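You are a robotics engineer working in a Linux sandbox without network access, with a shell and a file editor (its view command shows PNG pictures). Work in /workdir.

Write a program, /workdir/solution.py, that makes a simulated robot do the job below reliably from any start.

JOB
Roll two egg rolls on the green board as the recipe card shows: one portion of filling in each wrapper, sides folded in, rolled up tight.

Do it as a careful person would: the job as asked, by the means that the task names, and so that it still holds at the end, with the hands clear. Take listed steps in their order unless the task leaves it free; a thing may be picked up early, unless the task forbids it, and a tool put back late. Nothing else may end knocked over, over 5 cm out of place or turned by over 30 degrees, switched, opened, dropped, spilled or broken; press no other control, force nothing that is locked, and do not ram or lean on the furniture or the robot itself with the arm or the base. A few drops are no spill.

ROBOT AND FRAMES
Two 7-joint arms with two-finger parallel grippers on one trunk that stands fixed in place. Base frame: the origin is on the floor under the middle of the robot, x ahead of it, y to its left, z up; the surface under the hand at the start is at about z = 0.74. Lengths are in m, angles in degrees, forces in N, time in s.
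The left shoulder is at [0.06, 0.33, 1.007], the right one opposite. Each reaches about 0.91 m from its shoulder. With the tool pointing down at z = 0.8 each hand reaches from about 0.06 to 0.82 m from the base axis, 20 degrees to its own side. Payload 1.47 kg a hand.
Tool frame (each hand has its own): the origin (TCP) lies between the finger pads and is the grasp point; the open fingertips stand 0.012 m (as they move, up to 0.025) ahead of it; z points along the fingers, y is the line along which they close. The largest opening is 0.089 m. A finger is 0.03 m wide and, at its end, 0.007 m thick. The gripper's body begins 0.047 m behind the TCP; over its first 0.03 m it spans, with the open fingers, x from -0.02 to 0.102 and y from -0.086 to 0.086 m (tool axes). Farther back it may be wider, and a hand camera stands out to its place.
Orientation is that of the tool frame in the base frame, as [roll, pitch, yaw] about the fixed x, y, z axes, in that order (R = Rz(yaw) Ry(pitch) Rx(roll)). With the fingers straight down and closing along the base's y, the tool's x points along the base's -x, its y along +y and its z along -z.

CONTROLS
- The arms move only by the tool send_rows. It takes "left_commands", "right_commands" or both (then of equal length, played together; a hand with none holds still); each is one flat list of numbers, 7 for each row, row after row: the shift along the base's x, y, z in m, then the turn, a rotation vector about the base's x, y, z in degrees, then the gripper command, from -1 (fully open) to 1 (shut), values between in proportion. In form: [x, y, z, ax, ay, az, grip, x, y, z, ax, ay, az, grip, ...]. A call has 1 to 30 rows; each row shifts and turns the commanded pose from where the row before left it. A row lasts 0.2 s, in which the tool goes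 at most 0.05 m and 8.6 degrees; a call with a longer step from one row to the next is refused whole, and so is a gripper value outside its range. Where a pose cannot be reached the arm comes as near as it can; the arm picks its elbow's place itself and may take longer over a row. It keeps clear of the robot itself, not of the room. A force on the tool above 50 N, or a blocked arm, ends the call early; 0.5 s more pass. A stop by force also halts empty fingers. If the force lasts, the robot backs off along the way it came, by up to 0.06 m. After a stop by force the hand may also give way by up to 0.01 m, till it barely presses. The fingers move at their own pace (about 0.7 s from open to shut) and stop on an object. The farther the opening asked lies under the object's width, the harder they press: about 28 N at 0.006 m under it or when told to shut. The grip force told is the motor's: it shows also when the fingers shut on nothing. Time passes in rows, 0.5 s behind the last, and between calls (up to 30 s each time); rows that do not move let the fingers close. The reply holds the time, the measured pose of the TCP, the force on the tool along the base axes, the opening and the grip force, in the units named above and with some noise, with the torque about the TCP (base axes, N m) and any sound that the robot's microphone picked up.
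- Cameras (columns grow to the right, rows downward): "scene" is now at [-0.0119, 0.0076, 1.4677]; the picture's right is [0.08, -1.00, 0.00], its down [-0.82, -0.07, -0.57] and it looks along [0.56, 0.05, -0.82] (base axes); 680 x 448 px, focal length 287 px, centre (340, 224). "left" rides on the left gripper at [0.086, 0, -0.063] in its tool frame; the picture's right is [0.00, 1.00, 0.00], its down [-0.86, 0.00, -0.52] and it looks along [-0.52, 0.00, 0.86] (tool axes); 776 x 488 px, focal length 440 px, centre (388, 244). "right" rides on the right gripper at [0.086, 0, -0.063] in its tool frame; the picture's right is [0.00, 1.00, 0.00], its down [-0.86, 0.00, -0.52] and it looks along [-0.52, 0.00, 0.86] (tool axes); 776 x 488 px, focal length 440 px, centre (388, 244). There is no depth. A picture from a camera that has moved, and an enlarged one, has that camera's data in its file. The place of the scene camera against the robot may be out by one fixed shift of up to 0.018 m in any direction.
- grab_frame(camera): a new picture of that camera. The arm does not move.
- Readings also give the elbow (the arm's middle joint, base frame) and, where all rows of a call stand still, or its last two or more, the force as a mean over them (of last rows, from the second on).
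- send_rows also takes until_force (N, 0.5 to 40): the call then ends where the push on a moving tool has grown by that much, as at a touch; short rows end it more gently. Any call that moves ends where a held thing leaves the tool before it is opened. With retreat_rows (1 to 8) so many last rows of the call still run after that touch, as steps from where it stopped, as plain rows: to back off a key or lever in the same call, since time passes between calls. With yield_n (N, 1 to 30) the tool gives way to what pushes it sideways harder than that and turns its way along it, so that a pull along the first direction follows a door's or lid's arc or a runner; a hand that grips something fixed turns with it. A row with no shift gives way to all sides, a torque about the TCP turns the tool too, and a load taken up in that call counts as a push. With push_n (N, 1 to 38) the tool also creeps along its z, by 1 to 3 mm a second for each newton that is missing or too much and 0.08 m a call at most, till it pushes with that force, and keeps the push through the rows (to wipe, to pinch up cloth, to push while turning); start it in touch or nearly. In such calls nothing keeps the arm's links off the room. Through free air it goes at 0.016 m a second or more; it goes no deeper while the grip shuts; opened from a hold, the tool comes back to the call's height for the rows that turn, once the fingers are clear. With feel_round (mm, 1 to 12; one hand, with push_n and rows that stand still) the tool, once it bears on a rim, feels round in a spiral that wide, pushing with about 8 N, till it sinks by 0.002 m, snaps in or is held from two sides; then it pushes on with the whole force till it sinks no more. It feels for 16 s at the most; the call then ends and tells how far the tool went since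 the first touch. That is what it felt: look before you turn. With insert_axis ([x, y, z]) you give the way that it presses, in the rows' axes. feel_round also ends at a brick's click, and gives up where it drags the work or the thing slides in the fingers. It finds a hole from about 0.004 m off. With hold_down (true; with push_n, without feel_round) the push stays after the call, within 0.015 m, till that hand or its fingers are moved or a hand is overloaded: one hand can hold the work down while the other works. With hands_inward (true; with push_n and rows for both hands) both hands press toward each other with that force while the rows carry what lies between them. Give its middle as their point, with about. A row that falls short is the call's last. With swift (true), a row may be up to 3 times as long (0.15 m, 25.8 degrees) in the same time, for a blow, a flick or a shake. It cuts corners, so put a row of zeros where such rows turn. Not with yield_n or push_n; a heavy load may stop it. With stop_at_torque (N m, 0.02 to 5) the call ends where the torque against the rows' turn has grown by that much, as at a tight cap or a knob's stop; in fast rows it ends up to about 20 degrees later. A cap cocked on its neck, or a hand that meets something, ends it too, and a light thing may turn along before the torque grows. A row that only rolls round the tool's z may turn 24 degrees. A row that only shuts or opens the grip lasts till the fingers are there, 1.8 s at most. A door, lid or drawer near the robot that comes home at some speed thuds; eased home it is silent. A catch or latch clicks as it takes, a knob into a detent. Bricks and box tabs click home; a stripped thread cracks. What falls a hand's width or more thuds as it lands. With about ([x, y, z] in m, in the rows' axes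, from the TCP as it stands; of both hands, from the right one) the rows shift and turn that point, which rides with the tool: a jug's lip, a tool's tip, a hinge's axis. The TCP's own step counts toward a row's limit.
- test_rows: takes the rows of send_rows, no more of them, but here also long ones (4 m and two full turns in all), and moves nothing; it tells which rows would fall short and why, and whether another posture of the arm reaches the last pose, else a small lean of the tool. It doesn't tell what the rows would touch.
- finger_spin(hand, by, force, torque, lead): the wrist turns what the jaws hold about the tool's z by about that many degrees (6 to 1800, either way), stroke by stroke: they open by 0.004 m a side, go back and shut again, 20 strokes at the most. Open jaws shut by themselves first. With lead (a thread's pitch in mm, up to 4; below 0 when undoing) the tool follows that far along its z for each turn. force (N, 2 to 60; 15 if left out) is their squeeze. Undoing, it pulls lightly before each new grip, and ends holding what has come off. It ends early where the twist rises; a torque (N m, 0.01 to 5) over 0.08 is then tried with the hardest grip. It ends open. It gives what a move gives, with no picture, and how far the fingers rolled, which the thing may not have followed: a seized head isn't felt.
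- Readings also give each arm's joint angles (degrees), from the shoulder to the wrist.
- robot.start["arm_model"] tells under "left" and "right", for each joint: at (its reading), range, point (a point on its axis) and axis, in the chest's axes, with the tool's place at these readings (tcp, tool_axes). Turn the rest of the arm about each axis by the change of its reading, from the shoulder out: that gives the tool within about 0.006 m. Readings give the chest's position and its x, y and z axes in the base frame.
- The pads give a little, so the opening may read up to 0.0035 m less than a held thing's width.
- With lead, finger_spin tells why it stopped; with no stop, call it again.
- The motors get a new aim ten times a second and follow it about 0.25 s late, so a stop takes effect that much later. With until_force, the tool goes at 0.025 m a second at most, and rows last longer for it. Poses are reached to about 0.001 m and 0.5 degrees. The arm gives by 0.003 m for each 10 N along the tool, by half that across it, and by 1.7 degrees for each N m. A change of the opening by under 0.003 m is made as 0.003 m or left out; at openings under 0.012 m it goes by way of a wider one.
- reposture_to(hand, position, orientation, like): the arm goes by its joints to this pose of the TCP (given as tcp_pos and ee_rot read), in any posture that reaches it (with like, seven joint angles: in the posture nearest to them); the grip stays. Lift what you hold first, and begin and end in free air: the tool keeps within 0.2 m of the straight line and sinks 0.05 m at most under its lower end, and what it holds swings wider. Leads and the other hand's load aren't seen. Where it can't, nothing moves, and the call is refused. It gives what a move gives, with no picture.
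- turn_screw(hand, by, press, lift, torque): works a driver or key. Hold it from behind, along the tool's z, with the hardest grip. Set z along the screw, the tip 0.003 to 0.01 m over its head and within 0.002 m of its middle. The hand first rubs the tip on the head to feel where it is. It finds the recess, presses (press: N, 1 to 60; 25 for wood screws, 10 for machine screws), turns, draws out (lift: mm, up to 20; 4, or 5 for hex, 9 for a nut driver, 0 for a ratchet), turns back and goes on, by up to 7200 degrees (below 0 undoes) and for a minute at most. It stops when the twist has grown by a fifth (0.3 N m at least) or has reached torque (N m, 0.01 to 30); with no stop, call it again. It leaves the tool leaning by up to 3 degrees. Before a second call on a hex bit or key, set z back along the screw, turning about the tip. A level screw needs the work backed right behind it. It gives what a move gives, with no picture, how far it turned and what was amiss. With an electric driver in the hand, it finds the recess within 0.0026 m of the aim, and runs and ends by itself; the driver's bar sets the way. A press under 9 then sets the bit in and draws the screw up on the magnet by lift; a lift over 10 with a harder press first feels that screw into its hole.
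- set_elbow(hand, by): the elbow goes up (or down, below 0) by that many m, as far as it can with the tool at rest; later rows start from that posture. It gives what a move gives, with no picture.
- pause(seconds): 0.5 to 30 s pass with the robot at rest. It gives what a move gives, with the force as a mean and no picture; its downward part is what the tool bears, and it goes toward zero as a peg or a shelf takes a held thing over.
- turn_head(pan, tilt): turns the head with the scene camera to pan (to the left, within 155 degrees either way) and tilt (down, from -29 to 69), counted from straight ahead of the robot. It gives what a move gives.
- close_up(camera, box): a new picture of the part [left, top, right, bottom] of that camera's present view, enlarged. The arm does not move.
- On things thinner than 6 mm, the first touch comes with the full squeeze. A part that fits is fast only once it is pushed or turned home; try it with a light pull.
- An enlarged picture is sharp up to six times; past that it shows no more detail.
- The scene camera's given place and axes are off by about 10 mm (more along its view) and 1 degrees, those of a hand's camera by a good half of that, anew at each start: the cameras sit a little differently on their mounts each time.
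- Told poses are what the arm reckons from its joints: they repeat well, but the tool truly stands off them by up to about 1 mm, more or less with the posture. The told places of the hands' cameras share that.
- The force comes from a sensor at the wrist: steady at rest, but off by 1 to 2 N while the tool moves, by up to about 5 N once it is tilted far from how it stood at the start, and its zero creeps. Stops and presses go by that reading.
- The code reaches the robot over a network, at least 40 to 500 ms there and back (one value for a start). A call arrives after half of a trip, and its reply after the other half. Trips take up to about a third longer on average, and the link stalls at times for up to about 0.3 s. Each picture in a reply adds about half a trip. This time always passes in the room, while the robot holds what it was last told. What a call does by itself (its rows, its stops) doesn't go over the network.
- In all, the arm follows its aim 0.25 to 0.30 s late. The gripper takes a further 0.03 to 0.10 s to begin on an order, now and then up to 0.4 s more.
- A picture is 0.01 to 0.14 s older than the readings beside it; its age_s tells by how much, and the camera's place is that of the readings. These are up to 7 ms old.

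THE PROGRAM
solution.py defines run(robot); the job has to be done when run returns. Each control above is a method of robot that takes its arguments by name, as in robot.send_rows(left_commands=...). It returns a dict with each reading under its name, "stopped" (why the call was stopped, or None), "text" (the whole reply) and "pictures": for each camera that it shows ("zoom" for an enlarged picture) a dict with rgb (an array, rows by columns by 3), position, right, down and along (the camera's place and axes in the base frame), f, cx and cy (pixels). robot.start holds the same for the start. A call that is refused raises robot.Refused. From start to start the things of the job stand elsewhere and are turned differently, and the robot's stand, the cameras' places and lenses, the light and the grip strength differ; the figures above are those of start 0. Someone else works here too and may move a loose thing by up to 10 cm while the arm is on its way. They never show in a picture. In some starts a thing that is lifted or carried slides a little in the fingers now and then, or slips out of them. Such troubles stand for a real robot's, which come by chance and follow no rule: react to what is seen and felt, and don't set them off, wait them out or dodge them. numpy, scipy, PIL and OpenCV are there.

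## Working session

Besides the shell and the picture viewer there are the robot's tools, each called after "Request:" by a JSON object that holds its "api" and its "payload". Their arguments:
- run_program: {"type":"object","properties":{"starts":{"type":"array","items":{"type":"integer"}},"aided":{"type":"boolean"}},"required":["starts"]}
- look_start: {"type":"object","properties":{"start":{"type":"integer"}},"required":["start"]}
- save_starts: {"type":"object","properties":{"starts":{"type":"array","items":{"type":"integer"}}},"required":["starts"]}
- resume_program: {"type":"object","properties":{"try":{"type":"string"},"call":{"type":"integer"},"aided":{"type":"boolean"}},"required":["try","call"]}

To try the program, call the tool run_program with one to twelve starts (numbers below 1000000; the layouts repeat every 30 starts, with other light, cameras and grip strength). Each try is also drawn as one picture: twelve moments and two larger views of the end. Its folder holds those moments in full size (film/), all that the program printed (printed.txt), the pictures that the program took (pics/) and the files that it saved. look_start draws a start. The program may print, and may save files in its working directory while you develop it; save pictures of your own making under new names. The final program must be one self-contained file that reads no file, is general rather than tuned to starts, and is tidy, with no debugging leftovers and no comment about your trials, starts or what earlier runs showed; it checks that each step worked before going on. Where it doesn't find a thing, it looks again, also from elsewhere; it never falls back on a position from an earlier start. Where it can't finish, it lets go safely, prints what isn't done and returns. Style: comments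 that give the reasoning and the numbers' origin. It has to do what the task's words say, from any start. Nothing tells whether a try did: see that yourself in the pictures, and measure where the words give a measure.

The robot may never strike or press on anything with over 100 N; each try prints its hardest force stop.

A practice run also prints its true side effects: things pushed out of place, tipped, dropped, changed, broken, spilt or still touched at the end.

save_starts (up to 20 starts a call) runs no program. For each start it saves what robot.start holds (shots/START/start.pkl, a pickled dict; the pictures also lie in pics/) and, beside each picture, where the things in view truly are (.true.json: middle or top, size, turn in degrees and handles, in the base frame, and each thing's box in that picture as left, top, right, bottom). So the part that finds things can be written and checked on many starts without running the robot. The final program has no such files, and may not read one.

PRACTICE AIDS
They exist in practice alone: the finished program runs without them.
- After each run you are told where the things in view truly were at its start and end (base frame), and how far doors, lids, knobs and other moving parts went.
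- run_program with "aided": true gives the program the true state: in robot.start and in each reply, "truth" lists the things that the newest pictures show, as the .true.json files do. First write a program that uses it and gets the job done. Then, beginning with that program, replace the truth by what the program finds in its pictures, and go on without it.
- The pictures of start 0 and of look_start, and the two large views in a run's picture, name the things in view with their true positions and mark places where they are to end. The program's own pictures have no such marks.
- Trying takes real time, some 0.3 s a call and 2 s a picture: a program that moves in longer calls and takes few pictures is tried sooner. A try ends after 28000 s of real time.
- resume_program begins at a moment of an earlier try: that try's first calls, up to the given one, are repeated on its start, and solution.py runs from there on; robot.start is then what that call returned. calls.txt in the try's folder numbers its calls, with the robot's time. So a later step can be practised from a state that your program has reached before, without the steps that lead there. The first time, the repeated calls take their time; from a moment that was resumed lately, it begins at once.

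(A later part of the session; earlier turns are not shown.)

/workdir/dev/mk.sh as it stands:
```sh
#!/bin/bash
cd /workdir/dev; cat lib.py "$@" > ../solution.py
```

```bash
cd /workdir; ls; ls dev2; cat dev2/mk.sh; wc -l dev2/*.py; cat dev2/main.py
```

```text
dev
dev2
pics
runs
shots
solution.py
start0
devlayer.py
main.py
mk.sh
t1.py
#!/bin/bash
cd /workdir/dev2; cat main.py devlayer.py "$@" > ../solution.py; python3 -m pyflakes main.py 2>/dev/null; python3 -c "import ast;ast.parse(open('/workdir/solution.py').read())"
   67 dev2/devlayer.py
  741 dev2/main.py
   18 dev2/t1.py
  826 total
"""Roll two egg rolls on the green board."""
import cv2
import numpy as np
from scipy.optimize import least_squares
from scipy.spatial.transform import Rotation

UP = np.array([0.0, 0.0, 1.0])

TABLE_Z = 0.74
BOARD_HALF = np.array([0.14, 0.265])
BOARD_THICK = 0.012
SHEET = 0.215
SHEET_THICK = 0.002
FILLING = np.array([0.095, 0.029, 0.023])
FRONT_GAP = 0.035

WIDEST = 0.0888
FINGER_HALF = 0.015
CAMERA_IN_TOOL = np.array([0.086, 0.0, -0.063])
REACH = 0.69


class GiveUp(Exception):
    """A step failed and there is no safe way to go on with it."""


# ---------------------------------------------------------------- geometry

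def attitude(angles):
    """Tool orientation for (yaw, pitch, roll); all zero is fingers down, camera ahead."""
    return Rotation.from_euler('ZYX', angles, degrees=True).as_matrix() @ np.diag([1.0, -1.0, -1.0])


def tip_ahead(opening):
    """How far the fingertips stand ahead of the TCP: they swing on links 0.055 m long."""
    sideways = 0.0355 - (WIDEST - opening) / 2
    return np.sqrt(0.055 ** 2 - sideways ** 2) - 0.030


def tcp_for(point, angles, opening, offset=0.0):
    """TCP that puts the middle of the fingertips (or a point offset along tool x) at point."""
    return point - attitude(angles) @ [offset, 0.0, tip_ahead(opening)]


def nearest_turn(angle, to, period):
    return to + (angle - to + period / 2) % period - period / 2


class Frame:
    """A place and a heading: u runs the way of rolling, v to its left."""

    def __init__(self, origin, yaw):
        self.origin, self.yaw = np.array(origin, float), float(yaw)
        self.u = np.array([np.cos(np.radians(yaw)), np.sin(np.radians(yaw)), 0.0])
        self.v = np.cross(UP, self.u)

    def at(self, u=0.0, v=0.0, z=0.0):
        return self.origin + np.multiply.outer(u, self.u) + np.multiply.outer(v, self.v) + z * UP

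    def local(self, points):
        return (points - self.origin) @ np.stack([self.u, self.v], 1)

    def moved(self, u=0.0, v=0.0, turn=0.0, z=0.0):
        return Frame(self.at(u, v, z), self.yaw + turn)


# ---------------------------------------------------------------- seeing

class View:
    """A picture with its camera; mount is the camera's shift and turn off its told pose."""

    def __init__(self, picture, mount=np.zeros(6)):
        self.picture = picture
        told = np.array([picture['right'], picture['down'], picture['along']]).T
        self.eye = np.array(picture['position']) + told @ mount[:3]
        self.axes = told @ Rotation.from_rotvec(mount[3:]).as_matrix()
        self.focal, self.centre = picture['f'], np.array([picture['cx'], picture['cy']]) - 0.5

    def pixels(self, points):
        local = (points - self.eye) @ self.axes
        return self.centre + self.focal * local[..., :2] / np.maximum(local[..., 2:], 1e-3)

    def ground(self, pixels, z):
        rays = np.c_[(pixels - self.centre) / self.focal, np.ones(len(pixels))] @ self.axes.T
        return self.eye + rays * (z - self.eye[2]) / rays[:, 2:]


class Plan:
    """A view redrawn from above on the level of a frame, in cells of 1 mm."""

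    def __init__(self, view, frame, half):
        self.view, self.frame, self.half = view, frame, np.array(half)
        u, v = np.meshgrid(*[np.arange(-h, h, 0.001) for h in half], indexing='ij')
        pixels = view.pixels(frame.at(u, v)).astype(np.float32)
        rgb = cv2.remap(np.array(view.picture['rgb'], np.float32), pixels, None, cv2.INTER_LINEAR)
        red, green, blue = np.log(cv2.GaussianBlur(rgb, (0, 0), 0.8) + 4).transpose(2, 0, 1)
        # Colour ratios hold in light and shade. ln(R/G) is -0.5 on the board, 0.1 on a wrapper.
        self.board = (red - green < -0.2) & (green > blue)
        # The fingers are nearly black, as is all outside the picture.
        self.lit = green > np.log(48)
        # Pink: red over green, less the yellowness that wrapper and wood have too.
        self.pink = red - green - 0.6 * (green - blue)

    def metres(self, cells):
        return np.asarray(cells) * 0.001 - self.half

    def rectangle(self, mask):
        """Frame (u along the short side, heading ahead) and sides of the least box round mask."""
        corners = self.metres(cv2.boxPoints(cv2.minAreaRect(np.argwhere(mask).astype(np.float32))))
        sides = sorted([corners[1] - corners[0], corners[2] - corners[1]], key=np.linalg.norm)
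        turn = nearest_turn(np.degrees(np.arctan2(sides[0][1], sides[0][0])), 0, 180)
        return self.frame.moved(*corners.mean(0), turn), np.linalg.norm(sides, axis=1)

    def dough(self):
        """Mask of the piece of wrapper, flat or folded, that lies nearest the plan's middle."""
        inside = cv2.fillConvexPoly(np.zeros(self.board.shape, np.uint8), hull(self.board), 1) > 0
        pieces = blobs(morph(inside & self.lit & ~self.board, cv2.MORPH_OPEN, 5), 3000)
        middle = self.half * 1000
        return min(pieces, key=lambda m: np.linalg.norm(np.argwhere(m).mean(0) - middle), default=None)

    def pink_mask(self):
        """Cells that are pinker than what lies around them (a filling: by 0.1 to 0.3)."""
        smooth = cv2.GaussianBlur(np.where(self.lit, np.maximum(self.pink, -0.05), 0), (0, 0), 1.5)
        levels = np.clip((smooth + 0.1) * 500, 0, 255).astype(np.uint8)
        excess = (levels.astype(float) - cv2.medianBlur(levels, 91)) / 500
        return morph((excess > 0.07) & self.lit, cv2.MORPH_CLOSE, 11), excess

    def fillings(self):
        """Frames of all fillings in view, v along their length."""
        mask, excess = self.pink_mask()
        found = []
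        for blob in blobs(morph(mask, cv2.MORPH_OPEN, 5), 1000):
            frame, (width, length) = self.rectangle(blob)
            if 0.018 < width < 0.045 and 0.075 < length < 0.115 and np.percentile(excess[blob], 85) > 0.12:
                found.append(frame)
        return found


def morph(mask, operation, size):
    disc = cv2.getStructuringElement(cv2.MORPH_ELLIPSE, (size, size))
    return cv2.morphologyEx(mask.astype(np.uint8), operation, disc) > 0


def blobs(mask, least):
    """The connected parts of mask that have at least so many cells, largest first."""
    _, labels, stats, _ = cv2.connectedComponentsWithStats(mask.astype(np.uint8))
    areas = stats[1:, cv2.CC_STAT_AREA]
    return [labels == i + 1 for i in np.argsort(-areas) if areas[i] >= least]


def hull(mask):
    parts = blobs(mask, 400)
    cells = np.argwhere(np.any(parts, axis=0))[:, ::-1] if parts else np.zeros((1, 2))
    return cv2.convexHull(cells.astype(np.int32))


def sheet_outline(view, guess):
    """First fit of a flat wrapper near guess, and the pixels where it borders on the board."""
    plan = Plan(view, guess.moved(z=SHEET_THICK / 2), (0.2, 0.2))
    sheet = plan.dough()
    if sheet is None or not 0.8 < sheet.sum() * 1e-6 / SHEET ** 2 < 1.15:
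        return None
    frame, _ = plan.rectangle(sheet)
    border = (sheet & morph(plan.board, cv2.MORPH_DILATE, 3)) | (plan.board & morph(sheet, cv2.MORPH_DILATE, 3))
    pixels = view.pixels(plan.frame.at(*plan.metres(np.argwhere(border)[::4]).T))
    return Frame(frame.at(z=-SHEET_THICK / 2), nearest_turn(frame.yaw, guess.yaw, 90)), pixels


def fit_square(pictures, outlines, start, mount, free_mount):
    """Fit the wrapper's square to its outline in some pictures, and the camera's mount if free.

    Returns the frame, the mount and the typical miss in m.
    """
    spread = np.array([0.005] * 3 + [0.01] * 3)   # a hand camera sits off by 5 mm and 0.5 degrees

    def unpack(x):
        return start.moved(x[0], x[1], 100 * x[2]), x[3:] if free_mount else mount

    def misses(x):
        frame, camera = unpack(x)
        points = [View(picture, camera).ground(pixels, frame.origin[2] + SHEET_THICK / 2)
                  for picture, pixels in zip(pictures, outlines)]
        off = np.abs(frame.local(np.vstack(points))).max(1) - SHEET / 2
        return np.r_[off, 0.001 * camera / spread]

    fit = least_squares(misses, np.zeros(9 if free_mount else 3), loss='soft_l1', f_scale=0.001, x_scale=0.01)
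    return (*unpack(fit.x), np.percentile(np.abs(fit.fun), 75))


def slope(x, y):
    """Median slope over all pairs, which ears and notches in an outline do not sway."""
    i, j = np.triu_indices(len(x), 1)
    return np.median((y[j] - y[i]) / (x[j] - x[i]))


class Packet:
    """A folded or part-rolled wrapper as seen from above.

    frame: at the middle of its near end, heading along it. length: from there to the far edge.
    sides: v of its right and left outline beside the filling.
    """

    def __init__(self, view, guess, length):
        self.frame = None
        for _ in range(3):
            # The outline that counts is that of the roll, at about the filling's middle height.
            plan = Plan(view, guess.moved(u=length / 2, z=0.015), (0.2, 0.16))
            mask = plan.dough()
            if mask is None:
                return
            u, v = plan.metres(np.argwhere(mask)).T
            near = np.percentile(u, 0.5)
            head = v[u < near + 0.05]
            middle = (head.min() + head.max()) / 2
            columns = np.flatnonzero(np.abs(plan.metres(np.c_[np.zeros(mask.shape[1]), np.arange(mask.shape[1])])[:, 1] - middle) < 0.035)[::2]
            columns = columns[mask[:, columns].any(0)]
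            if len(columns) < 20:
                return
            first = mask[:, columns].argmax(0)
            last = len(mask) - 1 - mask[::-1, columns].argmax(0)
            rows = np.arange(int(np.median(first)) + 10, int(np.median(last)) - 10, 2)
            turn = -slope(columns, first)
            if len(rows) > 80:
                centres = np.array([np.flatnonzero(mask[row]).mean() for row in rows])
                turn = slope(rows, centres)
            near, far = plan.metres(np.c_[[np.median(first), np.median(last)], [0, 0]])[:, 0]
            # The far edge lies on the board, so it is sighted down to that level.
            edge = view.ground(view.pixels(plan.frame.at(far, middle))[None], guess.origin[2] + 0.004)[0]
            guess = plan.frame.moved(near, middle, np.degrees(np.arctan(turn)), z=-0.015)
            length = guess.local(edge)[0]
        self.frame, self.length = guess, length
        self.width = head.max() - head.min()
        self.tail_off = np.mean(v[u > far - 0.02]) - middle
        pink, _ = plan.pink_mask()
        spots = blobs(pink & mask, 100)
        self.pink = self.frame.local(plan.frame.at(*plan.metres(np.argwhere(spots[0])).T)) if spots else None


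# ---------------------------------------------------------------- moving

class Hand:
    """One arm with its camera."""

    def __init__(self, robot, side):
        self.robot, self.side, self.reading = robot, side, robot.start
        self.sign = 1 if side == 'left' else -1
        self.shoulder = np.array(robot.start['chest position']) + robot.start['arm_model'][side]['point'][0]
        # The last joint is at mid range at yaw 0, which the left hand nears from below and the
        # right from above.
        self.angles = np.array([nearest_turn(self.read('ee_rot')[2], -180 * self.sign, 360), 0.0, 0.0])
        self.opening = WIDEST
        self.mount = None
        self.parked = self.flat = False

    def read(self, name):
        return np.array(self.reading[f'{self.side}_{name}'])

    @property
    def pos(self):
        return self.read('tcp_pos')

    @property
    def rot(self):
        return Rotation.from_euler('xyz', self.read('ee_rot'), degrees=True).as_matrix()

    @property
    def tip(self):
        return self.pos + self.rot[:, 2] * tip_ahead(self.read('width'))

    def reaches(self, point):
        return 0.2 < np.linalg.norm((point - self.shoulder)[:2]) < REACH

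    def send(self, steps, **options):
        """Play steps (shift, turn, opening); returns why they were stopped, or None."""
        self.parked = False
        rows = [[*shift, *turn, np.clip(1 - 2 * opening / WIDEST, -1, 1)] for shift, turn, opening in steps]
        self.opening = steps[-1][2]
        for first in range(0, len(rows), 30):
            commands = np.ravel(rows[first:first + 30]).tolist()
            self.reading = self.robot.send_rows(**{f'{self.side}_commands': commands}, **options)
            if self.reading['stopped']:
                return self.reading['stopped']
        return None

    def steps_through(self, poses):
        """Steps from the present pose through poses (TCP, angles, opening)."""
        steps, pos, rot = [], self.pos, self.rot
        for target, angles, opening in poses:
            turn = Rotation.from_matrix(attitude(angles) @ rot.T).as_rotvec(degrees=True)
            steps.append((target - pos, turn, opening))
            pos, rot = target, attitude(angles)
        return steps

    def move(self, target=None, angles=None, opening=None, step=0.035, rows=1, ramp=False, holding=False):
        """Go straight to a pose. With holding, returns False where the held thing gets lost."""
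        target = self.pos if target is None else target
        angles = self.angles if angles is None else np.array(angles, float)
        opening = self.opening if opening is None else opening
        for _ in range(4):
            now = Rotation.from_matrix(self.rot @ attitude((0, 0, 0))).as_euler('ZYX', degrees=True)
            now[0] = nearest_turn(now[0], self.angles[0], 360)
            count = int(max(rows, np.ceil(np.linalg.norm(target - self.pos) / step),
                            np.ceil(np.linalg.norm(angles - now) / 7.5)))
            stopped = self.send(self.steps_through(
                [(self.pos + (target - self.pos) * t, now + (angles - now) * t,
                  self.opening + (opening - self.opening) * t if ramp else opening)
                 for t in np.arange(1, count + 1) / count]))
            self.angles = (now + angles) / 2
            # Coming off something soft also reads as the loss of a held thing.
            if stopped and 'left the tool' not in stopped:
                raise GiveUp(f'the {self.side} arm met something: {stopped}')
            if stopped and holding:
                return False
            miss = Rotation.from_matrix(attitude(angles) @ self.rot.T).magnitude()
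            if not stopped and np.linalg.norm(target - self.pos) < 0.004 and np.degrees(miss) < 3:
                self.angles = angles
                return True
        raise GiveUp(f'the {self.side} arm does not reach {np.round(target, 3)}')

    def touch(self, depth, force):
        """Sink by depth at the most, till the push grows by force; tells whether it did."""
        count = int(np.ceil(depth / 0.002))
        stopped = self.send([(-UP * depth / count, np.zeros(3), self.opening)] * count, until_force=force)
< truncated lines 342-440 >
...e wrapper')
        self.z = hand.tip[2] - SHEET_THICK
        for place in [self.board] + self.sheets:
            place.origin[2] = self.z
        self.felt = True

    def look_flat(self, hand, frame, yaw=None):
        yaw = frame.yaw if yaw is None else yaw
        return hand.look(Frame(frame.origin, yaw).at(u=0.06, z=0.3), (yaw, -15, 0))

    def calibrate(self, hand, index):
        """Find how the hand's camera sits, from three views of one wrapper."""
        self.use(hand)
        if not self.felt:
            self.feel_level(hand, self.sheets[index])
        for _ in range(3):
            guess = self.sheets[index]
            way = guess.origin - hand.shoulder
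            bearing = np.degrees(np.arctan2(way[1], way[0]))
            views = [self.look_flat(hand, guess, bearing + turn) for turn in (-75, 0, 75)]
            found = [sheet_outline(view, guess) for view in views]
            if all(found):
                frame, mount, miss = fit_square([view.picture for view in views], [f[1] for f in found],
                                                found[1][0], None, True)
                if miss < 0.0012:
                    hand.mount = mount
                    self.note('calibrated', hand=hand, frame=frame, miss=miss)
                    self.sheets[index] = frame
                    return
            self.find_board()
        raise GiveUp(f'the {hand.side} camera does not make out a wrapper')

    def measure_sheet(self, hand, index):
        """Look at a flat wrapper; returns the view."""
        self.use(hand)
        for _ in range(3):
            view = self.look_flat(hand, self.sheets[index])
            found = sheet_outline(view, self.sheets[index])
            if found:
                frame, _, miss = fit_square([view.picture], [found[1]], found[0], hand.mount, False)
                if miss < 0.002:
                    self.sheets[index] = frame
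                    self.note('sheet', frame=frame, miss=miss)
                    return view
            self.find_board()
        raise GiveUp('a wrapper does not lie flat and in sight')

    def note(self, what, **things):
        pass

    # -- step 1

    def filling_level(self, point):
        """Height of what a filling lies on: a wrapper, or the dish's floor, 5 mm over the table."""
        on_board = (np.abs(self.board.local(point)) < BOARD_HALF).all()
        return self.z + SHEET_THICK if on_board else self.z - BOARD_THICK + 0.005

    def loose_filling(self, taken):
        """A filling that is none of those already in place, the nearest to the board first."""
        for plan in self.overviews():
            found = [f for f in plan.fillings()
                     if all(np.linalg.norm((f.origin - t)[:2]) > 0.05 for t in taken)
                     and any(hand.reaches(f.origin) for hand in self.hands)]
            if found:
                return min(found, key=lambda f: np.linalg.norm(f.origin - self.board.origin))
        raise GiveUp('no filling in sight')

    def grip_angles(self, hand, frame):
        return (nearest_turn(frame.yaw + 90, -60 * hand.sign, 180), 0, 0)

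    def pick(self, hand, filling):
        self.use(hand)
        for _ in range(3):
            level = self.filling_level(filling.origin)
            above = np.r_[filling.origin[:2], level + 0.11]
            hand.travel(above, self.grip_angles(hand, filling))
            middle = Frame(np.r_[above[:2], level + FILLING[2] / 2], filling.yaw)
            found = Plan(hand.look(), middle, (0.16, 0.16)).fillings()
            if not found:
                return False
            filling = min(found, key=lambda f: np.linalg.norm(f.origin - middle.origin))
            self.note('filling', frame=filling)
            if np.linalg.norm(filling.origin - middle.origin) < 0.03:
                break
        else:
            return False
        angles = self.grip_angles(hand, filling)
        hand.move(tcp_for(filling.at(z=0.025), angles, 0.048), angles, 0.048)
        if hand.touch(hand.tip[2] - level - 0.004, 1.5):
            if hand.tip[2] > level + 0.012:
                return False
            hand.move(hand.pos + 0.002 * UP)
        hand.move(opening=0.034)
        hand.move(opening=0.026, rows=2)
        self.note('grip', hand=hand)
        return hand.read('grasp_force') > 0.4

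    def carry(self, hand, filling, goal):
        if self.pick(hand, filling):
            over_floor = hand.tip[2] - self.filling_level(hand.tip)
            angles = self.grip_angles(hand, goal)
            down = tcp_for(goal.at(z=SHEET_THICK + over_floor + 0.0005), angles, hand.opening)
            high = down[2] + 0.032
            if (hand.move(np.r_[hand.pos[:2], high], step=0.015, holding=True)
                    and hand.move(np.r_[down[:2], high], angles, step=0.025, holding=True)):
                hand.move(down, step=0.008, holding=True)
            hand.move(opening=0.045, rows=3, ramp=True)
        hand.move(hand.pos + 0.06 * UP, step=0.02)

    def fill(self, index, taken):
        """Lay one filling across the wrapper near its front; returns its place."""
        viewer = self.hands[1 - index]
        for _ in range(10):
            view = self.measure_sheet(viewer, index)
            sheet = self.sheets[index]
            goal = sheet.moved(u=self.front_gap(index) - SHEET / 2)
            plan = Plan(view, sheet.moved(z=SHEET_THICK + FILLING[2] / 2), (0.2, 0.2))
            lying = [f for f in plan.fillings() if np.abs(sheet.local(f.origin)).max() < SHEET / 2 + 0.02]
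            if lying:
                filling = min(lying, key=lambda f: np.linalg.norm(f.origin - goal.origin))
                off, skew = goal.local(filling.origin), nearest_turn(filling.yaw - goal.yaw, 0, 180)
                self.note('placed', frame=filling, off=off, skew=skew)
                if abs(off[0]) < 0.003 and abs(off[1]) < 0.004 and abs(skew) < 3.5:
                    return filling
            else:
                filling = self.loose_filling(taken)
            able = [hand for hand in (viewer, self.hands[index]) if hand.reaches(filling.origin)]
            hand = next((hand for hand in able if hand.reaches(goal.origin)), None)
            if hand is None:
                # Only the other hand reaches the wrapper: set the filling down where both do.
                hand = able[0]
                while not hand.reaches(goal.origin):
                    goal = goal.moved(v=0.01 * hand.sign)
            self.carry(hand, filling, goal)
        raise GiveUp('the filling would not stay in its place')

    def front_gap(self, index):
        return FRONT_GAP

    # -- step 2

    def pinch_and_fold(self, hand, edge, side):
        """Fold in the side (1 left, -1 right) whose edge is at the frame's origin."""
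        out = side * edge.v
        inside, opening, tilt = 0.022, 0.034, 2
        angles = np.array([edge.yaw, 0, -side * tilt])
        hand.travel(tcp_for(edge.at(v=side * (opening / 2 - inside), z=0.008), angles, opening), angles, opening)
        hand.touch(0.012, 2)
        hand.press(4, rows=2)
        hand.press(4, -out * (opening - 0.008) / 2, rows=4, opening=0.008)
        hand.press(4, rows=1, opening=0.0)
        self.note('pinch', hand=hand)
        if hand.read('width') > 0.0015:
            start = hand.tip
            across = SHEET / 2 - 0.016 + (start - edge.origin) @ out
            arc = []
            for k in np.arange(1, 11) / 10:
                sweep = 0.8 * np.pi * k
                tip = start - out * across * (1 - np.cos(sweep)) / (1 - np.cos(0.8 * np.pi)) + UP * 0.035 * np.sin(sweep)
                leaning = angles + [0, 0, side * 25 * k]
                arc.append((tcp_for(tip, leaning, 0.01), leaning, 0.0))
            hand.send(hand.steps_through(arc))
            hand.angles = arc[-1][1]
        hand.move(opening=0.016, rows=2)
        hand.move(hand.pos - 0.04 * hand.rot[:, 2], step=0.014)

    def open_edge(self, view, sheet, side):
        """Frame of the wrapper as its side's edge now lies, or None if that side is folded."""
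        plan = Plan(view, sheet.moved(z=SHEET_THICK), (0.2, 0.2))
        mask = plan.dough()
        if mask is None:
            raise GiveUp('the wrapper is out of sight')
        u, v = plan.metres(np.argwhere(mask)).T
        stations = np.arange(-0.07, 0.071, 0.01)
        edge = np.array([side * np.max(side * v[np.abs(u - a) < 0.003], initial=0) for a in stations])
        self.note('edge', side=side, edge=edge[::2].round(3))
        if np.median(side * edge) < 0.085:
            return None
        turn = slope(stations, edge)
        strip = side * (v - np.median(edge)) > -0.03
        ahead = (u[strip].min() + u[strip].max()) / 2
        return sheet.moved(ahead, np.median(edge) - side * SHEET / 2, np.degrees(np.arctan(turn)))

    def fold_sides(self, hand, index, filling):
        sheet = self.sheets[index]
        along = sheet.local(filling.origin)[0]
        view = self.look_flat(self.use(hand), sheet)
        for side in (-1, 1):
            for attempt in range(4):
                found = self.open_edge(view, sheet, side)
                if found is None:
                    break
                if attempt == 3:
                    raise GiveUp('a side would not stay folded in')
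                sheet = found
                self.pinch_and_fold(hand, sheet.moved(along + 0.04, side * SHEET / 2), side)
                view = self.look_flat(hand, sheet)
        packet = self.packet_in(view, sheet.moved(u=-SHEET / 2), SHEET)
        angles = (packet.frame.yaw, 0, 0)
        for u in (0.185, 0.143, 0.1):
            tail = packet.frame.at(u, packet.tail_off * u / SHEET, 0.012)
            hand.travel(tcp_for(tail, angles, 0.085), angles, 0.085, safe_z=self.z + 0.075)
            hand.touch(0.014, 3)
            hand.press(8)
        return packet

    def packet_in(self, view, guess, length):
        packet = Packet(view, guess, length)
        if packet.frame is None:
            raise GiveUp('the wrapper is out of sight')
        self.note('packet', packet=packet)
        return packet

    # -- steps 3 and 4

    def look_packet(self, hand, packet, pitch=-50):
        frame = packet.frame
        if pitch > -45:
            view = self.look_flat(hand, frame.moved(u=packet.length / 2))
        else:
            view = hand.look(frame.at(u=0.015, z=0.25), (frame.yaw, pitch, 0))
        return self.packet_in(view, frame, packet.length)

    def drag(self, hand, packet, goal):
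        """Slide the packet by its tail till its frame is goal."""
        frame = packet.frame
        hold = min(0.1, packet.length - 0.012)
        angles = (frame.yaw, 0, 0)
        hand.travel(tcp_for(frame.at(hold, 0, 0.02), angles, 0.065), angles, 0.065)
        hand.touch(0.02, 2)
        hand.press(3)
        shift, turn = goal.at(hold) - frame.at(hold), goal.yaw - frame.yaw
        hand.press(3, shift, turn, rows=int(max(np.linalg.norm(shift) / 0.005, abs(turn) / 1.5)) + 1)
        hand.move(hand.pos + 0.03 * UP, step=0.008)
        packet.frame = goal

    def lane(self, index, packet):
        """Where the packet has to lie for a hand to roll it: that hand and the frame."""
        frame = packet.frame
        hand = self.hand_for(frame)
        end = frame.moved(u=packet.length)
        lack = 0.21 - self.beside(hand, frame)
        if lack > 0.01:
            shift = np.clip(hand.sign * self.board.local(end.origin)[1] - 0.04, 0, lack)
            lever = -end.local(hand.shoulder)[0]
            end = end.moved(v=-hand.sign * shift, turn=hand.sign * np.degrees(np.arcsin((lack - shift) / lever)))
        return hand, end.moved(u=-packet.length)

    def stroke(self, hand, frame, start, advance, nose, force, opening, height):
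        """Roll the packet on by advance under the fingers' sides."""
        angles = (frame.yaw, nose - 90, 0)
        hand.travel(tcp_for(frame.at(start, 0, 0.065), angles, WIDEST, -FINGER_HALF), angles, safe_z=self.z + 0.085)
        hand.move(rows=4)
        free = hand.read('contact_force'), hand.read('torque')
        hand.move(tcp_for(frame.at(start, 0, height), angles, opening, -FINGER_HALF), opening=opening,
                  rows=5, ramp=True)
        hand.touch(height - 0.015, 2.5)
        push = force + free[0][2]
        hand.press(push)
        way = (frame.u + attitude(angles)[:, 2]) * advance
        parts = 6
        for _ in range(parts):
            self.note('stroke', hand=hand, frame=frame, free=free)
            hand.press(push, way / parts, rows=int(np.ceil(advance / parts / 0.0018)))
        self.note('stroke', hand=hand, frame=frame, free=free)
        hand.move(hand.pos + 0.016 * UP, step=0.002)

    def roll_up(self, index, packet):
        hand, goal = self.lane(index, packet)
        self.use(hand)
        if np.linalg.norm(goal.origin - packet.frame.origin) > 0.008:
            self.drag(hand, packet, goal)
        for _ in range(7):
            packet = self.look_packet(hand, packet)
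            if packet.length < 0.064:
                return packet
            far = self.board.local(packet.frame.at(packet.length))[0]
            if packet.length < 0.175 and far > 0.075:
                near = self.board.local(packet.frame.origin)[0]
                self.drag(hand, packet, packet.frame.moved(u=-min(far - 0.05, near + 0.11)))
                packet = self.look_packet(hand, packet)
            self.next_stroke(hand, packet)
        raise GiveUp('the roll would not close')

    def next_stroke(self, hand, packet):
        if packet.length > 0.175:
            core = np.mean(np.percentile(packet.pink[:, 0], [5, 95])) if packet.pink is not None else packet.length - SHEET + FRONT_GAP
            self.stroke(hand, packet.frame, core + 0.003, 0.068, 12, 9, 0.06, 0.036)
            packet.frame, packet.length = packet.frame.moved(u=0.06), packet.length - 0.06
        else:
            core = 0.027
            advance = min(0.078, packet.length - core + 0.004)
            self.stroke(hand, packet.frame, core, advance, 15, 9, 0.065, 0.046)
            packet.frame, packet.length = packet.frame.moved(u=advance - 0.02), packet.length - advance + 0.02

    def work(self):
        self.find_board()
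        self.calibrate(self.hands[0], 1)
        self.calibrate(self.hands[1], 0)
        left = self.fill(1, [])
        right = self.fill(0, [left.origin])
        for index, filling in enumerate((right, left)):
            try:
                packet = self.fold_sides(self.hand_for(self.sheets[index]), index, filling)
                self.roll_up(index, packet)
            except GiveUp as trouble:
                print(f'Not done: the {("right", "left")[index]} roll: {trouble}')

    def clear(self):
        for hand in self.hands:
            hand.park()


def run(robot):
    cook = Cook(robot)
    try:
        cook.work()
    except GiveUp as trouble:
        print(f'Not done: {trouble}')
    cook.clear()
```

```bash
cd /workdir; cat dev2/devlayer.py; cat dev2/t1.py; ls runs 2>/dev/null | tail -5; ls -d */ 
```

```text
# ======================================================== dev layer (logging only)
import pickle, time, traceback
LOG = open('log.txt', 'a')
def log(*a): print(*a, file=LOG, flush=True)
def r3(x, n=3): return np.round(np.array(x, float), n).tolist()

class Spy:
    def __init__(s, robot): s.r = robot; s.start = robot.start; s.Refused = robot.Refused; s.truth = None; s.n = 0; s.pic = None
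    def __getattr__(s, name):
        def call(**kw):
            r = getattr(s.r, name)(**kw); s.n += 1
            if name in ('grab_frame', 'close_up'):
                s.truth = r.get('truth'); s.pic = list(r['pictures'].values())[0]
            if name == 'send_rows':
                h = 'left' if 'left_commands' in kw else 'right'
                log('   .%d t=%s %s n=%d %s p=%s F=%s w=%s g=%s %s %s' % (s.n, r['time'], h[0], len(kw[h + '_commands']) // 7, 'P' if 'push_n' in kw else 'U' if 'until_force' in kw else '-', r[h + '_tcp_pos'], r[h + '_contact_force'], r[h + '_width'], r[h + '_grasp_force'], (r['stopped'] or '')[:60], r.get('sound') or ''))
            return r
        return call

class DevCook(Cook):
    count = 0; tag = 'x'
    def near(s, name, p):
        ts = [t for t in (s.robot.truth or []) if name in t['name'] and np.linalg.norm((np.array(t['centre']) - p)[:2]) < 0.13]
        return min(ts, key=lambda t: np.linalg.norm(np.array(t['centre']) - p), default=None)
    def keep(s, name):
        cv2.imwrite(name + '.jpg', np.ascontiguousarray(np.array(s.robot.pic['rgb'], np.uint8)[..., ::-1]))
    def note(s, what, **k):
        out = ''
        f = k.get('frame')
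        if what in ('calibrated', 'sheet'):
            t = s.near('wrapper', f.origin); out = 'miss %.4f z %.4f' % (k['miss'], s.z)
            if t: out += ' err %s' % r3(f.local(np.array(t['own_corners']).mean(0)), 4)
            if what == 'calibrated': out += ' mount %s' % r3(k['hand'].mount, 4)
        elif what in ('filling', 'placed'):
            t = s.near('pork', f.origin)
            if t: out = 'err %s yawerr %.1f tilt %s' % (r3(f.local(np.array(t['centre'])), 4), nearest_turn(t['yaw'] + 90 - f.yaw, 0, 180), t['tilt'])
            if what == 'placed': out += ' off %s skew %.1f' % (r3(k['off'], 4), k['skew'])
        elif what in ('grip', 'pinch'): out = 'w %s g %s' % (k['hand'].read('width'), k['hand'].read('grasp_force'))
        elif what == 'packet':
            p = k['packet']; s.count += 1; name = '%s%02d' % (s.tag, s.count); s.keep(name)
            out = '%s at %s yaw %.1f L %.3f W %.3f tail %.3f' % (name, r3(s.board.local(p.frame.origin)), p.frame.yaw, p.length, p.width, p.tail_off)
            if p.pink is not None: out += ' pink %s n%d' % (r3(np.percentile(p.pink[:, 0], [5, 95])), len(p.pink))
            t = s.near('pork', p.frame.origin); w = s.near('wrapper', p.frame.at(p.length / 2))
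            if t: out += ' | core %s skew %.0f tilt %s' % (r3(p.frame.local(np.array(t['centre']))), nearest_turn(t['yaw'] + 90 - p.frame.yaw, 0, 180), t['tilt'])
            if w: out += ' | far %s top %.3f open %s' % (r3(p.frame.local(np.array(w['own_corners'])[2:].mean(0))), w['top_z'] - s.z, w['lies_open'])
        elif what == 'stroke':
            h = k['hand']; F = h.read('contact_force') - k['free'][0]; T = h.read('torque') - k['free'][1]
            x = -(T @ f.v + 0.008 * (F @ f.u)) / max(F[2], 1)
            out = 'tcp %.3f z %.4f F %.1f %.1f %.1f contact %.3f (%.3f) side %.3f' % (f.local(h.pos)[0], h.pos[2] - s.z, F @ f.u, F @ f.v, F[2], f.local(h.pos)[0] + x, x, T @ f.u / max(F[2], 1))
        else: out = ' '.join('%s=%s' % kv for kv in k.items())
        log(what, '#%d' % s.robot.n, out)
    def fold_sides(s, hand, index, filling):
        s.tag = 'RL'[index]; s.count = 0; log('==', s.tag, hand.side)
        return super().fold_sides(hand, index, filling)

def run(robot):
    cook = COOK(Spy(robot))
    try:
        cook.work()
    except GiveUp as trouble:
        print(f'Not done: {trouble}')
    except Exception:
        print(traceback.format_exc())
    cook.clear()
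COOK = DevCook
import sys,pickle,json,glob,time
sys.path.insert(0,'/workdir/dev2')
from main import *
for s in sorted(glob.glob('/workdir/shots/*'),key=lambda x:int(x.split('/')[-1])):
    st=pickle.load(open(s+'/start.pkl','rb')); T=json.load(open(s+'/pics/000_scene.true.json'))['things']
    t0=time.time()
    plan=Plan(View(st['pictures']['scene']),Frame([0.52,0.05,0.752],0),(0.42,0.65))
    g=blobs(plan.board,20000); out=s.split('/')[-1]
    if g:
        b,size=plan.rectangle(g[0]); tb=[t for t in T if 'green' in t['name']][0]
        inside = cv2.fillConvexPoly(np.zeros(g[0].shape, np.uint8), hull(g[0]), 1) > 0
        sheets = blobs(morph(inside & ~g[0], cv2.MORPH_OPEN, 15), 30000)
        out+=' board err %s yaw %.1f size %s sheets %d'%(b.local(np.array(tb['centre'])).round(3),b.yaw-tb['yaw']-90,size.round(3),len(sheets))
    fs=plan.fillings()
    for f in fs:
        t=min([t for t in T if 'pork' in t['name']],key=lambda t:np.linalg.norm(f.origin-t['centre']))
        out+=' | %s %.0f'%((f.origin-t['centre'])[:2].round(3),nearest_turn(t['yaw']+90-f.yaw,0,180))
    print(out,'%.1fs'%(time.time()-t0))
024_start97
025_start7
026_start3
027_start3
028_start3
dev/
dev2/
pics/
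runs/
shots/
start0/
```

```bash
cd /workdir; sed -n 336,445p dev2/main.py
```

```text
    def rise(self, z):
        if self.pos[2] < z - 0.005:
            self.move(np.r_[self.pos[:2], z])

    def travel(self, target, angles, opening=WIDEST, safe_z=0.85):
        """Up, across and down, so that the fingers clear all that lies on the table."""
        flat = angles[1] < -45
        self.rise(safe_z)
        if flat != self.flat:
            # Laid flat right in front of the robot, the wrist folds upward and stays so;
            # laid flat farther out, it would hang down into the table.
            porch = np.array([0.36, 0.0, TABLE_Z + 0.17])
            self.move(porch, (0, -72 if self.flat else 0, 0))
            self.move(porch, (0, -72 if flat else 0, 0))
            self.flat = flat
        self.move(np.r_[target[:2], max(target[2], safe_z)], angles, opening)
        if target[2] < safe_z:
            self.move(target, step=0.02)

    def park(self):
        if not self.parked:
            self.travel(np.array([0.27, 0.53 * self.sign, TABLE_Z + 0.28]), (0, 0, 0), safe_z=TABLE_Z + 0.17)
            self.parked = True

    def look(self, eye=None, angles=None):
        """A view from here, or with the camera at eye."""
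        if eye is not None:
            self.travel(eye - attitude(angles) @ CAMERA_IN_TOOL, angles)
        picture = self.robot.grab_frame(camera=self.side)['pictures'][self.side]
        return View(picture, np.zeros(6) if self.mount is None else self.mount)


# ---------------------------------------------------------------- the job

class Cook:
    def __init__(self, robot):
        self.robot = robot
        self.hands = [Hand(robot, 'left'), Hand(robot, 'right')]
        self.board = None
        self.sheets = []
        self.z = TABLE_Z + BOARD_THICK
        self.felt = False

    def use(self, hand):
        for other in self.hands:
            if other is not hand:
                other.park()
        return hand

    def hand_for(self, frame):
        """The hand whose shoulder lies best beside the lane: 0.33 m to its side."""
        return min(self.hands, key=lambda hand: abs(self.beside(hand, frame) - 0.33))

    @staticmethod
    def beside(hand, frame):
        return hand.sign * frame.local(hand.shoulder)[1]

    def overviews(self):
        """Plans of the table from the head, first as it stands, then turned other ways."""
        for hand in self.hands:
            hand.park()
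        for aim in (None, (0, 55), (25, 50), (-25, 50)):
            if aim:
                self.robot.turn_head(pan=aim[0], tilt=aim[1])
            view = View(self.robot.grab_frame(camera='scene')['pictures']['scene'])
            yield Plan(view, Frame([0.52, 0.05, self.z], 0), (0.42, 0.65))

    def find_board(self):
        for plan in self.overviews():
            for green in blobs(plan.board, 20000)[:1]:
                board, size = plan.rectangle(green)
                inside = cv2.fillConvexPoly(np.zeros(green.shape, np.uint8), hull(green), 1) > 0
                sheets = blobs(morph(inside & ~green, cv2.MORPH_OPEN, 15), 30000)
                if np.abs(size - 2 * BOARD_HALF).max() < 0.04 and len(sheets) == 2:
                    frames = [plan.rectangle(sheet)[0] for sheet in sheets]
                    frames = [Frame(f.origin, nearest_turn(f.yaw, board.yaw, 90)) for f in frames]
                    self.board = board
                    self.sheets = sorted(frames, key=lambda f: board.local(f.origin)[1])
                    return
        raise GiveUp('the green board with two wrappers is not in sight')

    def feel_level(self, hand, frame):
        angles = (frame.yaw, 0, 0)
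        hand.travel(tcp_for(frame.at(u=-0.05, z=0.03), angles, 0.04), angles, 0.04)
        if not hand.touch(0.05, 2):
            raise GiveUp('no board under the wrapper')
        self.z = hand.tip[2] - SHEET_THICK
        for place in [self.board] + self.sheets:
            place.origin[2] = self.z
        self.felt = True

    def look_flat(self, hand, frame, yaw=None):
        yaw = frame.yaw if yaw is None else yaw
        return hand.look(Frame(frame.origin, yaw).at(u=0.06, z=0.3), (yaw, -15, 0))

    def calibrate(self, hand, index):
        """Find how the hand's camera sits, from three views of one wrapper."""
        self.use(hand)
        if not self.felt:
            self.feel_level(hand, self.sheets[index])
        for _ in range(3):
            guess = self.sheets[index]
            way = guess.origin - hand.shoulder
            bearing = np.degrees(np.arctan2(way[1], way[0]))
            views = [self.look_flat(hand, guess, bearing + turn) for turn in (-75, 0, 75)]
            found = [sheet_outline(view, guess) for view in views]
            if all(found):
                frame, mount, miss = fit_square([view.picture for view in views], [f[1] for f in found],
                                                found[1][0], None, True)
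```

```bash
cd /workdir; sed -n 325,337p dev2/main.py; cd dev2; ./mk.sh; ls /workdir/shots; ls /workdir/runs/024_start97 /workdir/runs/028_start3
```

```text
    def press(self, force, shift=np.zeros(3), turn=0.0, rows=3, opening=None):
        """Shift and turn (about the vertical) in so many rows while pushing straight down."""
        openings = np.linspace(self.opening, self.opening if opening is None else opening, rows + 1)[1:]
        steps = [(shift / rows, UP * turn / rows, width) for width in openings]
        while steps:
            stopped = self.send(steps[:30], push_n=float(force), insert_axis=[0, 0, -1])
            if stopped and 'left the tool' not in stopped:
                raise GiveUp(f'the {self.side} arm met something: {stopped}')
            steps = steps[int(stopped.split('row ')[1].split()[0]) if stopped else 30:]
        self.angles = self.angles + [turn, 0, 0]

    def rise(self, z):
0
1
10
11
12
127
13
14
157
187
2
217
247
3
37
4
5
6
67
7
8
9
97
/workdir/runs/024_start97:
c0.jpg
calls.txt
film
film.png
g0.jpg
g1.jpg
g9.jpg
gt.jpg
gt.pkl
h0.jpg
h1.jpg
h9.jpg
ht.jpg
ht.pkl
i0.jpg
i1.jpg
i2.jpg
i9.jpg
it.jpg
it.pkl
log.txt
pics
printed.txt
solution.py

/workdir/runs/028_start3:
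calls.txt
film
film.png
log.txt
pics
printed.txt
solution.py
```

Request:
{"api": "run_program", "payload": {"starts": [0,3,7], "aided": true}}

```text
start 0: the program ran to its end; ended at 347 s after 192 calls; force stops 0; side effects: none; picture: runs/029_start0/film.png
truly, at the start (base frame, m): square wrapper middle [0.513, 0.282, 0.753], its own corners [[0.416, 0.399, 0.753], [0.396, 0.185, 0.753], [0.61, 0.165, 0.753], [0.63, 0.379, 0.753]], 100% lying open; square wrapper middle [0.489, 0.033, 0.753], its own corners [[0.392, 0.15, 0.753], [0.372, -0.064, 0.753], [0.586, -0.084, 0.753], [0.606, 0.13, 0.753]], 100% lying open; pork filling portion middle [0.545, -0.25, 0.756], turned -67.0 degrees; pork filling portion middle [0.609, -0.223, 0.756], turned -67.0 degrees; green rolling board middle [0.501, 0.157, 0.746], turned -95.0 degrees; square filling dish middle [0.577, -0.236, 0.746], turned -67.0 degrees; recipe card middle [0.799, 0.079, 0.873], turned -89.0 degrees; mini egg roll middle [0.44, -0.51, 0.757], turned 0.0 degrees; mini egg roll middle [0.56, -0.51, 0.757], turned 0.0 degrees; mini egg roll middle [0.44, -0.562, 0.757], turned 0.0 degrees
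truly, at the end (base frame, m): square wrapper middle [0.513, 0.282, 0.753], its own corners [[0.416, 0.399, 0.753], [0.396, 0.185, 0.753], [0.61, 0.165, 0.753], [0.63, 0.379, 0.753]], 100% lying open; square wrapper middle [0.553, 0.022, 0.773], its own corners [[0.572, 0.052, 0.784], [0.558, -0.017, 0.787], [0.567, 0.022, 0.755], [0.566, 0.024, 0.755]], 12% lying open; pork filling portion middle [0.44, 0.286, 0.765], turned -96.0 degrees; mini egg roll middle [0.44, -0.51, 0.757], turned 0.0 degrees; mini egg roll middle [0.44, -0.562, 0.757], turned 0.0 degrees; mini egg roll middle [0.44, -0.614, 0.757], turned 0.0 degrees; mini egg roll middle [0.44, -0.666, 0.757], turned 0.0 degrees; small baking sheet middle [0.5, -0.588, 0.745], turned -90.0 degrees; mini egg roll middle [0.56, -0.51, 0.757], turned 0.0 degrees; mini egg roll middle [0.56, -0.562, 0.757], turned 0.0 degrees; rack leg middle [0.43, -0.8, 0.783], turned -90.0 degrees; mini egg roll middle [0.56, -0.614, 0.757], turned 0.0 degrees; mini egg roll middle [0.56, -0.666, 0.757], turned 0.0 degrees; rack leg middle [0.43, -0.84, 0.783], turned -90.0 degrees
Not done: the left roll: the right arm does not reach [0.506 0.281 0.969]

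start 3: the program ran to its end; ended at 103 s after 48 calls; force stops 0; side effects: none; picture: runs/029_start3/film.png
truly, at the start (base frame, m): square wrapper middle [0.618, 0.304, 0.753], its own corners [[0.522, 0.422, 0.753], [0.5, 0.208, 0.753], [0.714, 0.186, 0.753], [0.736, 0.4, 0.753]], 100% lying open; square wrapper middle [0.593, 0.055, 0.753], its own corners [[0.497, 0.173, 0.753], [0.475, -0.041, 0.753], [0.689, -0.063, 0.753], [0.711, 0.151, 0.753]], 100% lying open; pork filling portion middle [0.544, -0.243, 0.756], turned -59.0 degrees; pork filling portion middle [0.604, -0.207, 0.756], turned -59.0 degrees; green rolling board middle [0.605, 0.179, 0.746], turned -96.0 degrees; square filling dish middle [0.574, -0.225, 0.746], turned -59.0 degrees; mini egg roll middle [0.54, -0.46, 0.757], turned 0.0 degrees
truly, at the end (base frame, m): square wrapper middle [0.618, 0.304, 0.753], its own corners [[0.522, 0.422, 0.753], [0.5, 0.208, 0.753], [0.714, 0.186, 0.753], [0.736, 0.4, 0.753]], 100% lying open; square wrapper middle [0.593, 0.055, 0.753], its own corners [[0.497, 0.173, 0.753], [0.475, -0.041, 0.753], [0.689, -0.063, 0.753], [0.711, 0.151, 0.753]], 100% lying open; pork filling portion middle [0.544, -0.242, 0.756], turned -59.0 degrees; pork filling portion middle [0.533, 0.173, 0.765], turned -95.0 degrees; mini egg roll middle [0.54, -0.512, 0.757], turned 0.0 degrees; mini egg roll middle [0.54, -0.564, 0.757], turned 0.0 degrees; mini egg roll middle [0.54, -0.46, 0.757], turned 0.0 degrees; mini egg roll middle [0.54, -0.616, 0.757], turned 0.0 degrees; rack leg middle [0.53, -0.75, 0.783], turned -90.0 degrees; small baking sheet middle [0.6, -0.538, 0.745], turned -90.0 degrees; rack leg middle [0.53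, -0.79, 0.783], turned -90.0 degrees
Not done: the green board with two wrappers is not in sight

start 7: the program crashed; ended at 751 s after 383 calls; force stops 0; side effects: none; picture: runs/029_start7/film.png
truly, at the start (base frame, m): square wrapper middle [0.482, 0.239, 0.753], its own corners [[0.375, 0.348, 0.753], [0.373, 0.133, 0.753], [0.588, 0.13, 0.753], [0.59, 0.345, 0.753]], 100% lying open; square wrapper middle [0.479, -0.011, 0.753], its own corners [[0.373, 0.098, 0.753], [0.371, -0.117, 0.753], [0.586, -0.12, 0.753], [0.588, 0.095, 0.753]], 100% lying open; pork filling portion middle [0.499, -0.268, 0.756], turned -78.0 degrees; pork filling portion middle [0.568, -0.253, 0.756], turned -78.0 degrees; square filling dish middle [0.534, -0.261, 0.746], turned -78.0 degrees; green rolling board middle [0.481, 0.114, 0.746], turned -91.0 degrees; mini egg roll middle [0.51, -0.51, 0.757], turned 0.0 degrees; mini egg roll middle [0.39, -0.51, 0.757], turned 0.0 degrees; mini egg roll middle [0.51, -0.562, 0.757], turned 0.0 degrees; recipe card middle [0.783, 0.137, 0.873], turned -86.0 degrees; mini egg roll middle [0.39, -0.562, 0.757], turned 0.0 degrees; small baking sheet middle [0.45, -0.588, 0.745], turned -90.0 degrees; mini egg roll middle [0.51, -0.614, 0.757], turned 0.0 degrees; mini egg roll middle [0.39, -0.614, 0.757], turned 0.0 degrees
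truly, at the end (base frame, m): square wrapper middle [0.482, 0.239, 0.753], its own corners [[0.376, 0.348, 0.753], [0.375, 0.134, 0.753], [0.586, 0.129, 0.753], [0.591, 0.344, 0.753]], 100% lying open; square wrapper middle [0.488, -0.008, 0.768], its own corners [[0.466, 0.037, 0.759], [0.458, -0.073, 0.783], [0.544, -0.009, 0.756], [0.537, -0.004, 0.762]], 22% lying open; pork filling portion middle [0.409, 0.242, 0.765], turned -91.0 degrees; green rolling board middle [0.481, 0.114, 0.746], turned -91.0 degrees; recipe card middle [0.783, 0.137, 0.873], turned -86.0 degrees
Not done: the right roll: the roll would not close
Not done: the left roll: the right arm does not reach [0.448 0.206 0.808]
Traceback (most recent call last):
  File "solution.py", line 807, in run
    cook.clear()
    ~~~~~~~~~~^^
  File "solution.py", line 732, in clear
    hand.park()
    ~~~~~~~~~^^
  File "solution.py", line 358, in park
    self.travel(np.array([0.27, 0.53 * self.sign, TABLE_Z + 0.28]), (0, 0, 0), safe_z=TABLE_Z + 0.17)
    ~~~~~~~~~~~^^^^^^^^^^^^^^^^^^^^^^^^^^^^^^^^^^^^^^^^^^^^^^^^^^^^^^^^^^^^^^^^^^^^^^^^^^^^^^^^^^^^^^
  File "solution.py", line 344, in travel
    self.rise(safe_z)
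    ~~~~~~~~~^^^^^^^^
  File "solution.py", line 339, in rise
    self.move(np.r_[self.pos[:2], z])
    ~~~~~~~~~^^^^^^^^^^^^^^^^^^^^^^^^
  File "solution.py", line 318, in move
    raise GiveUp(f'the {self.side} arm does not reach {np.round(target, 3)}')
<run_path>.GiveUp: the right arm does not reach [0.448 0.206 0.91 ]
```

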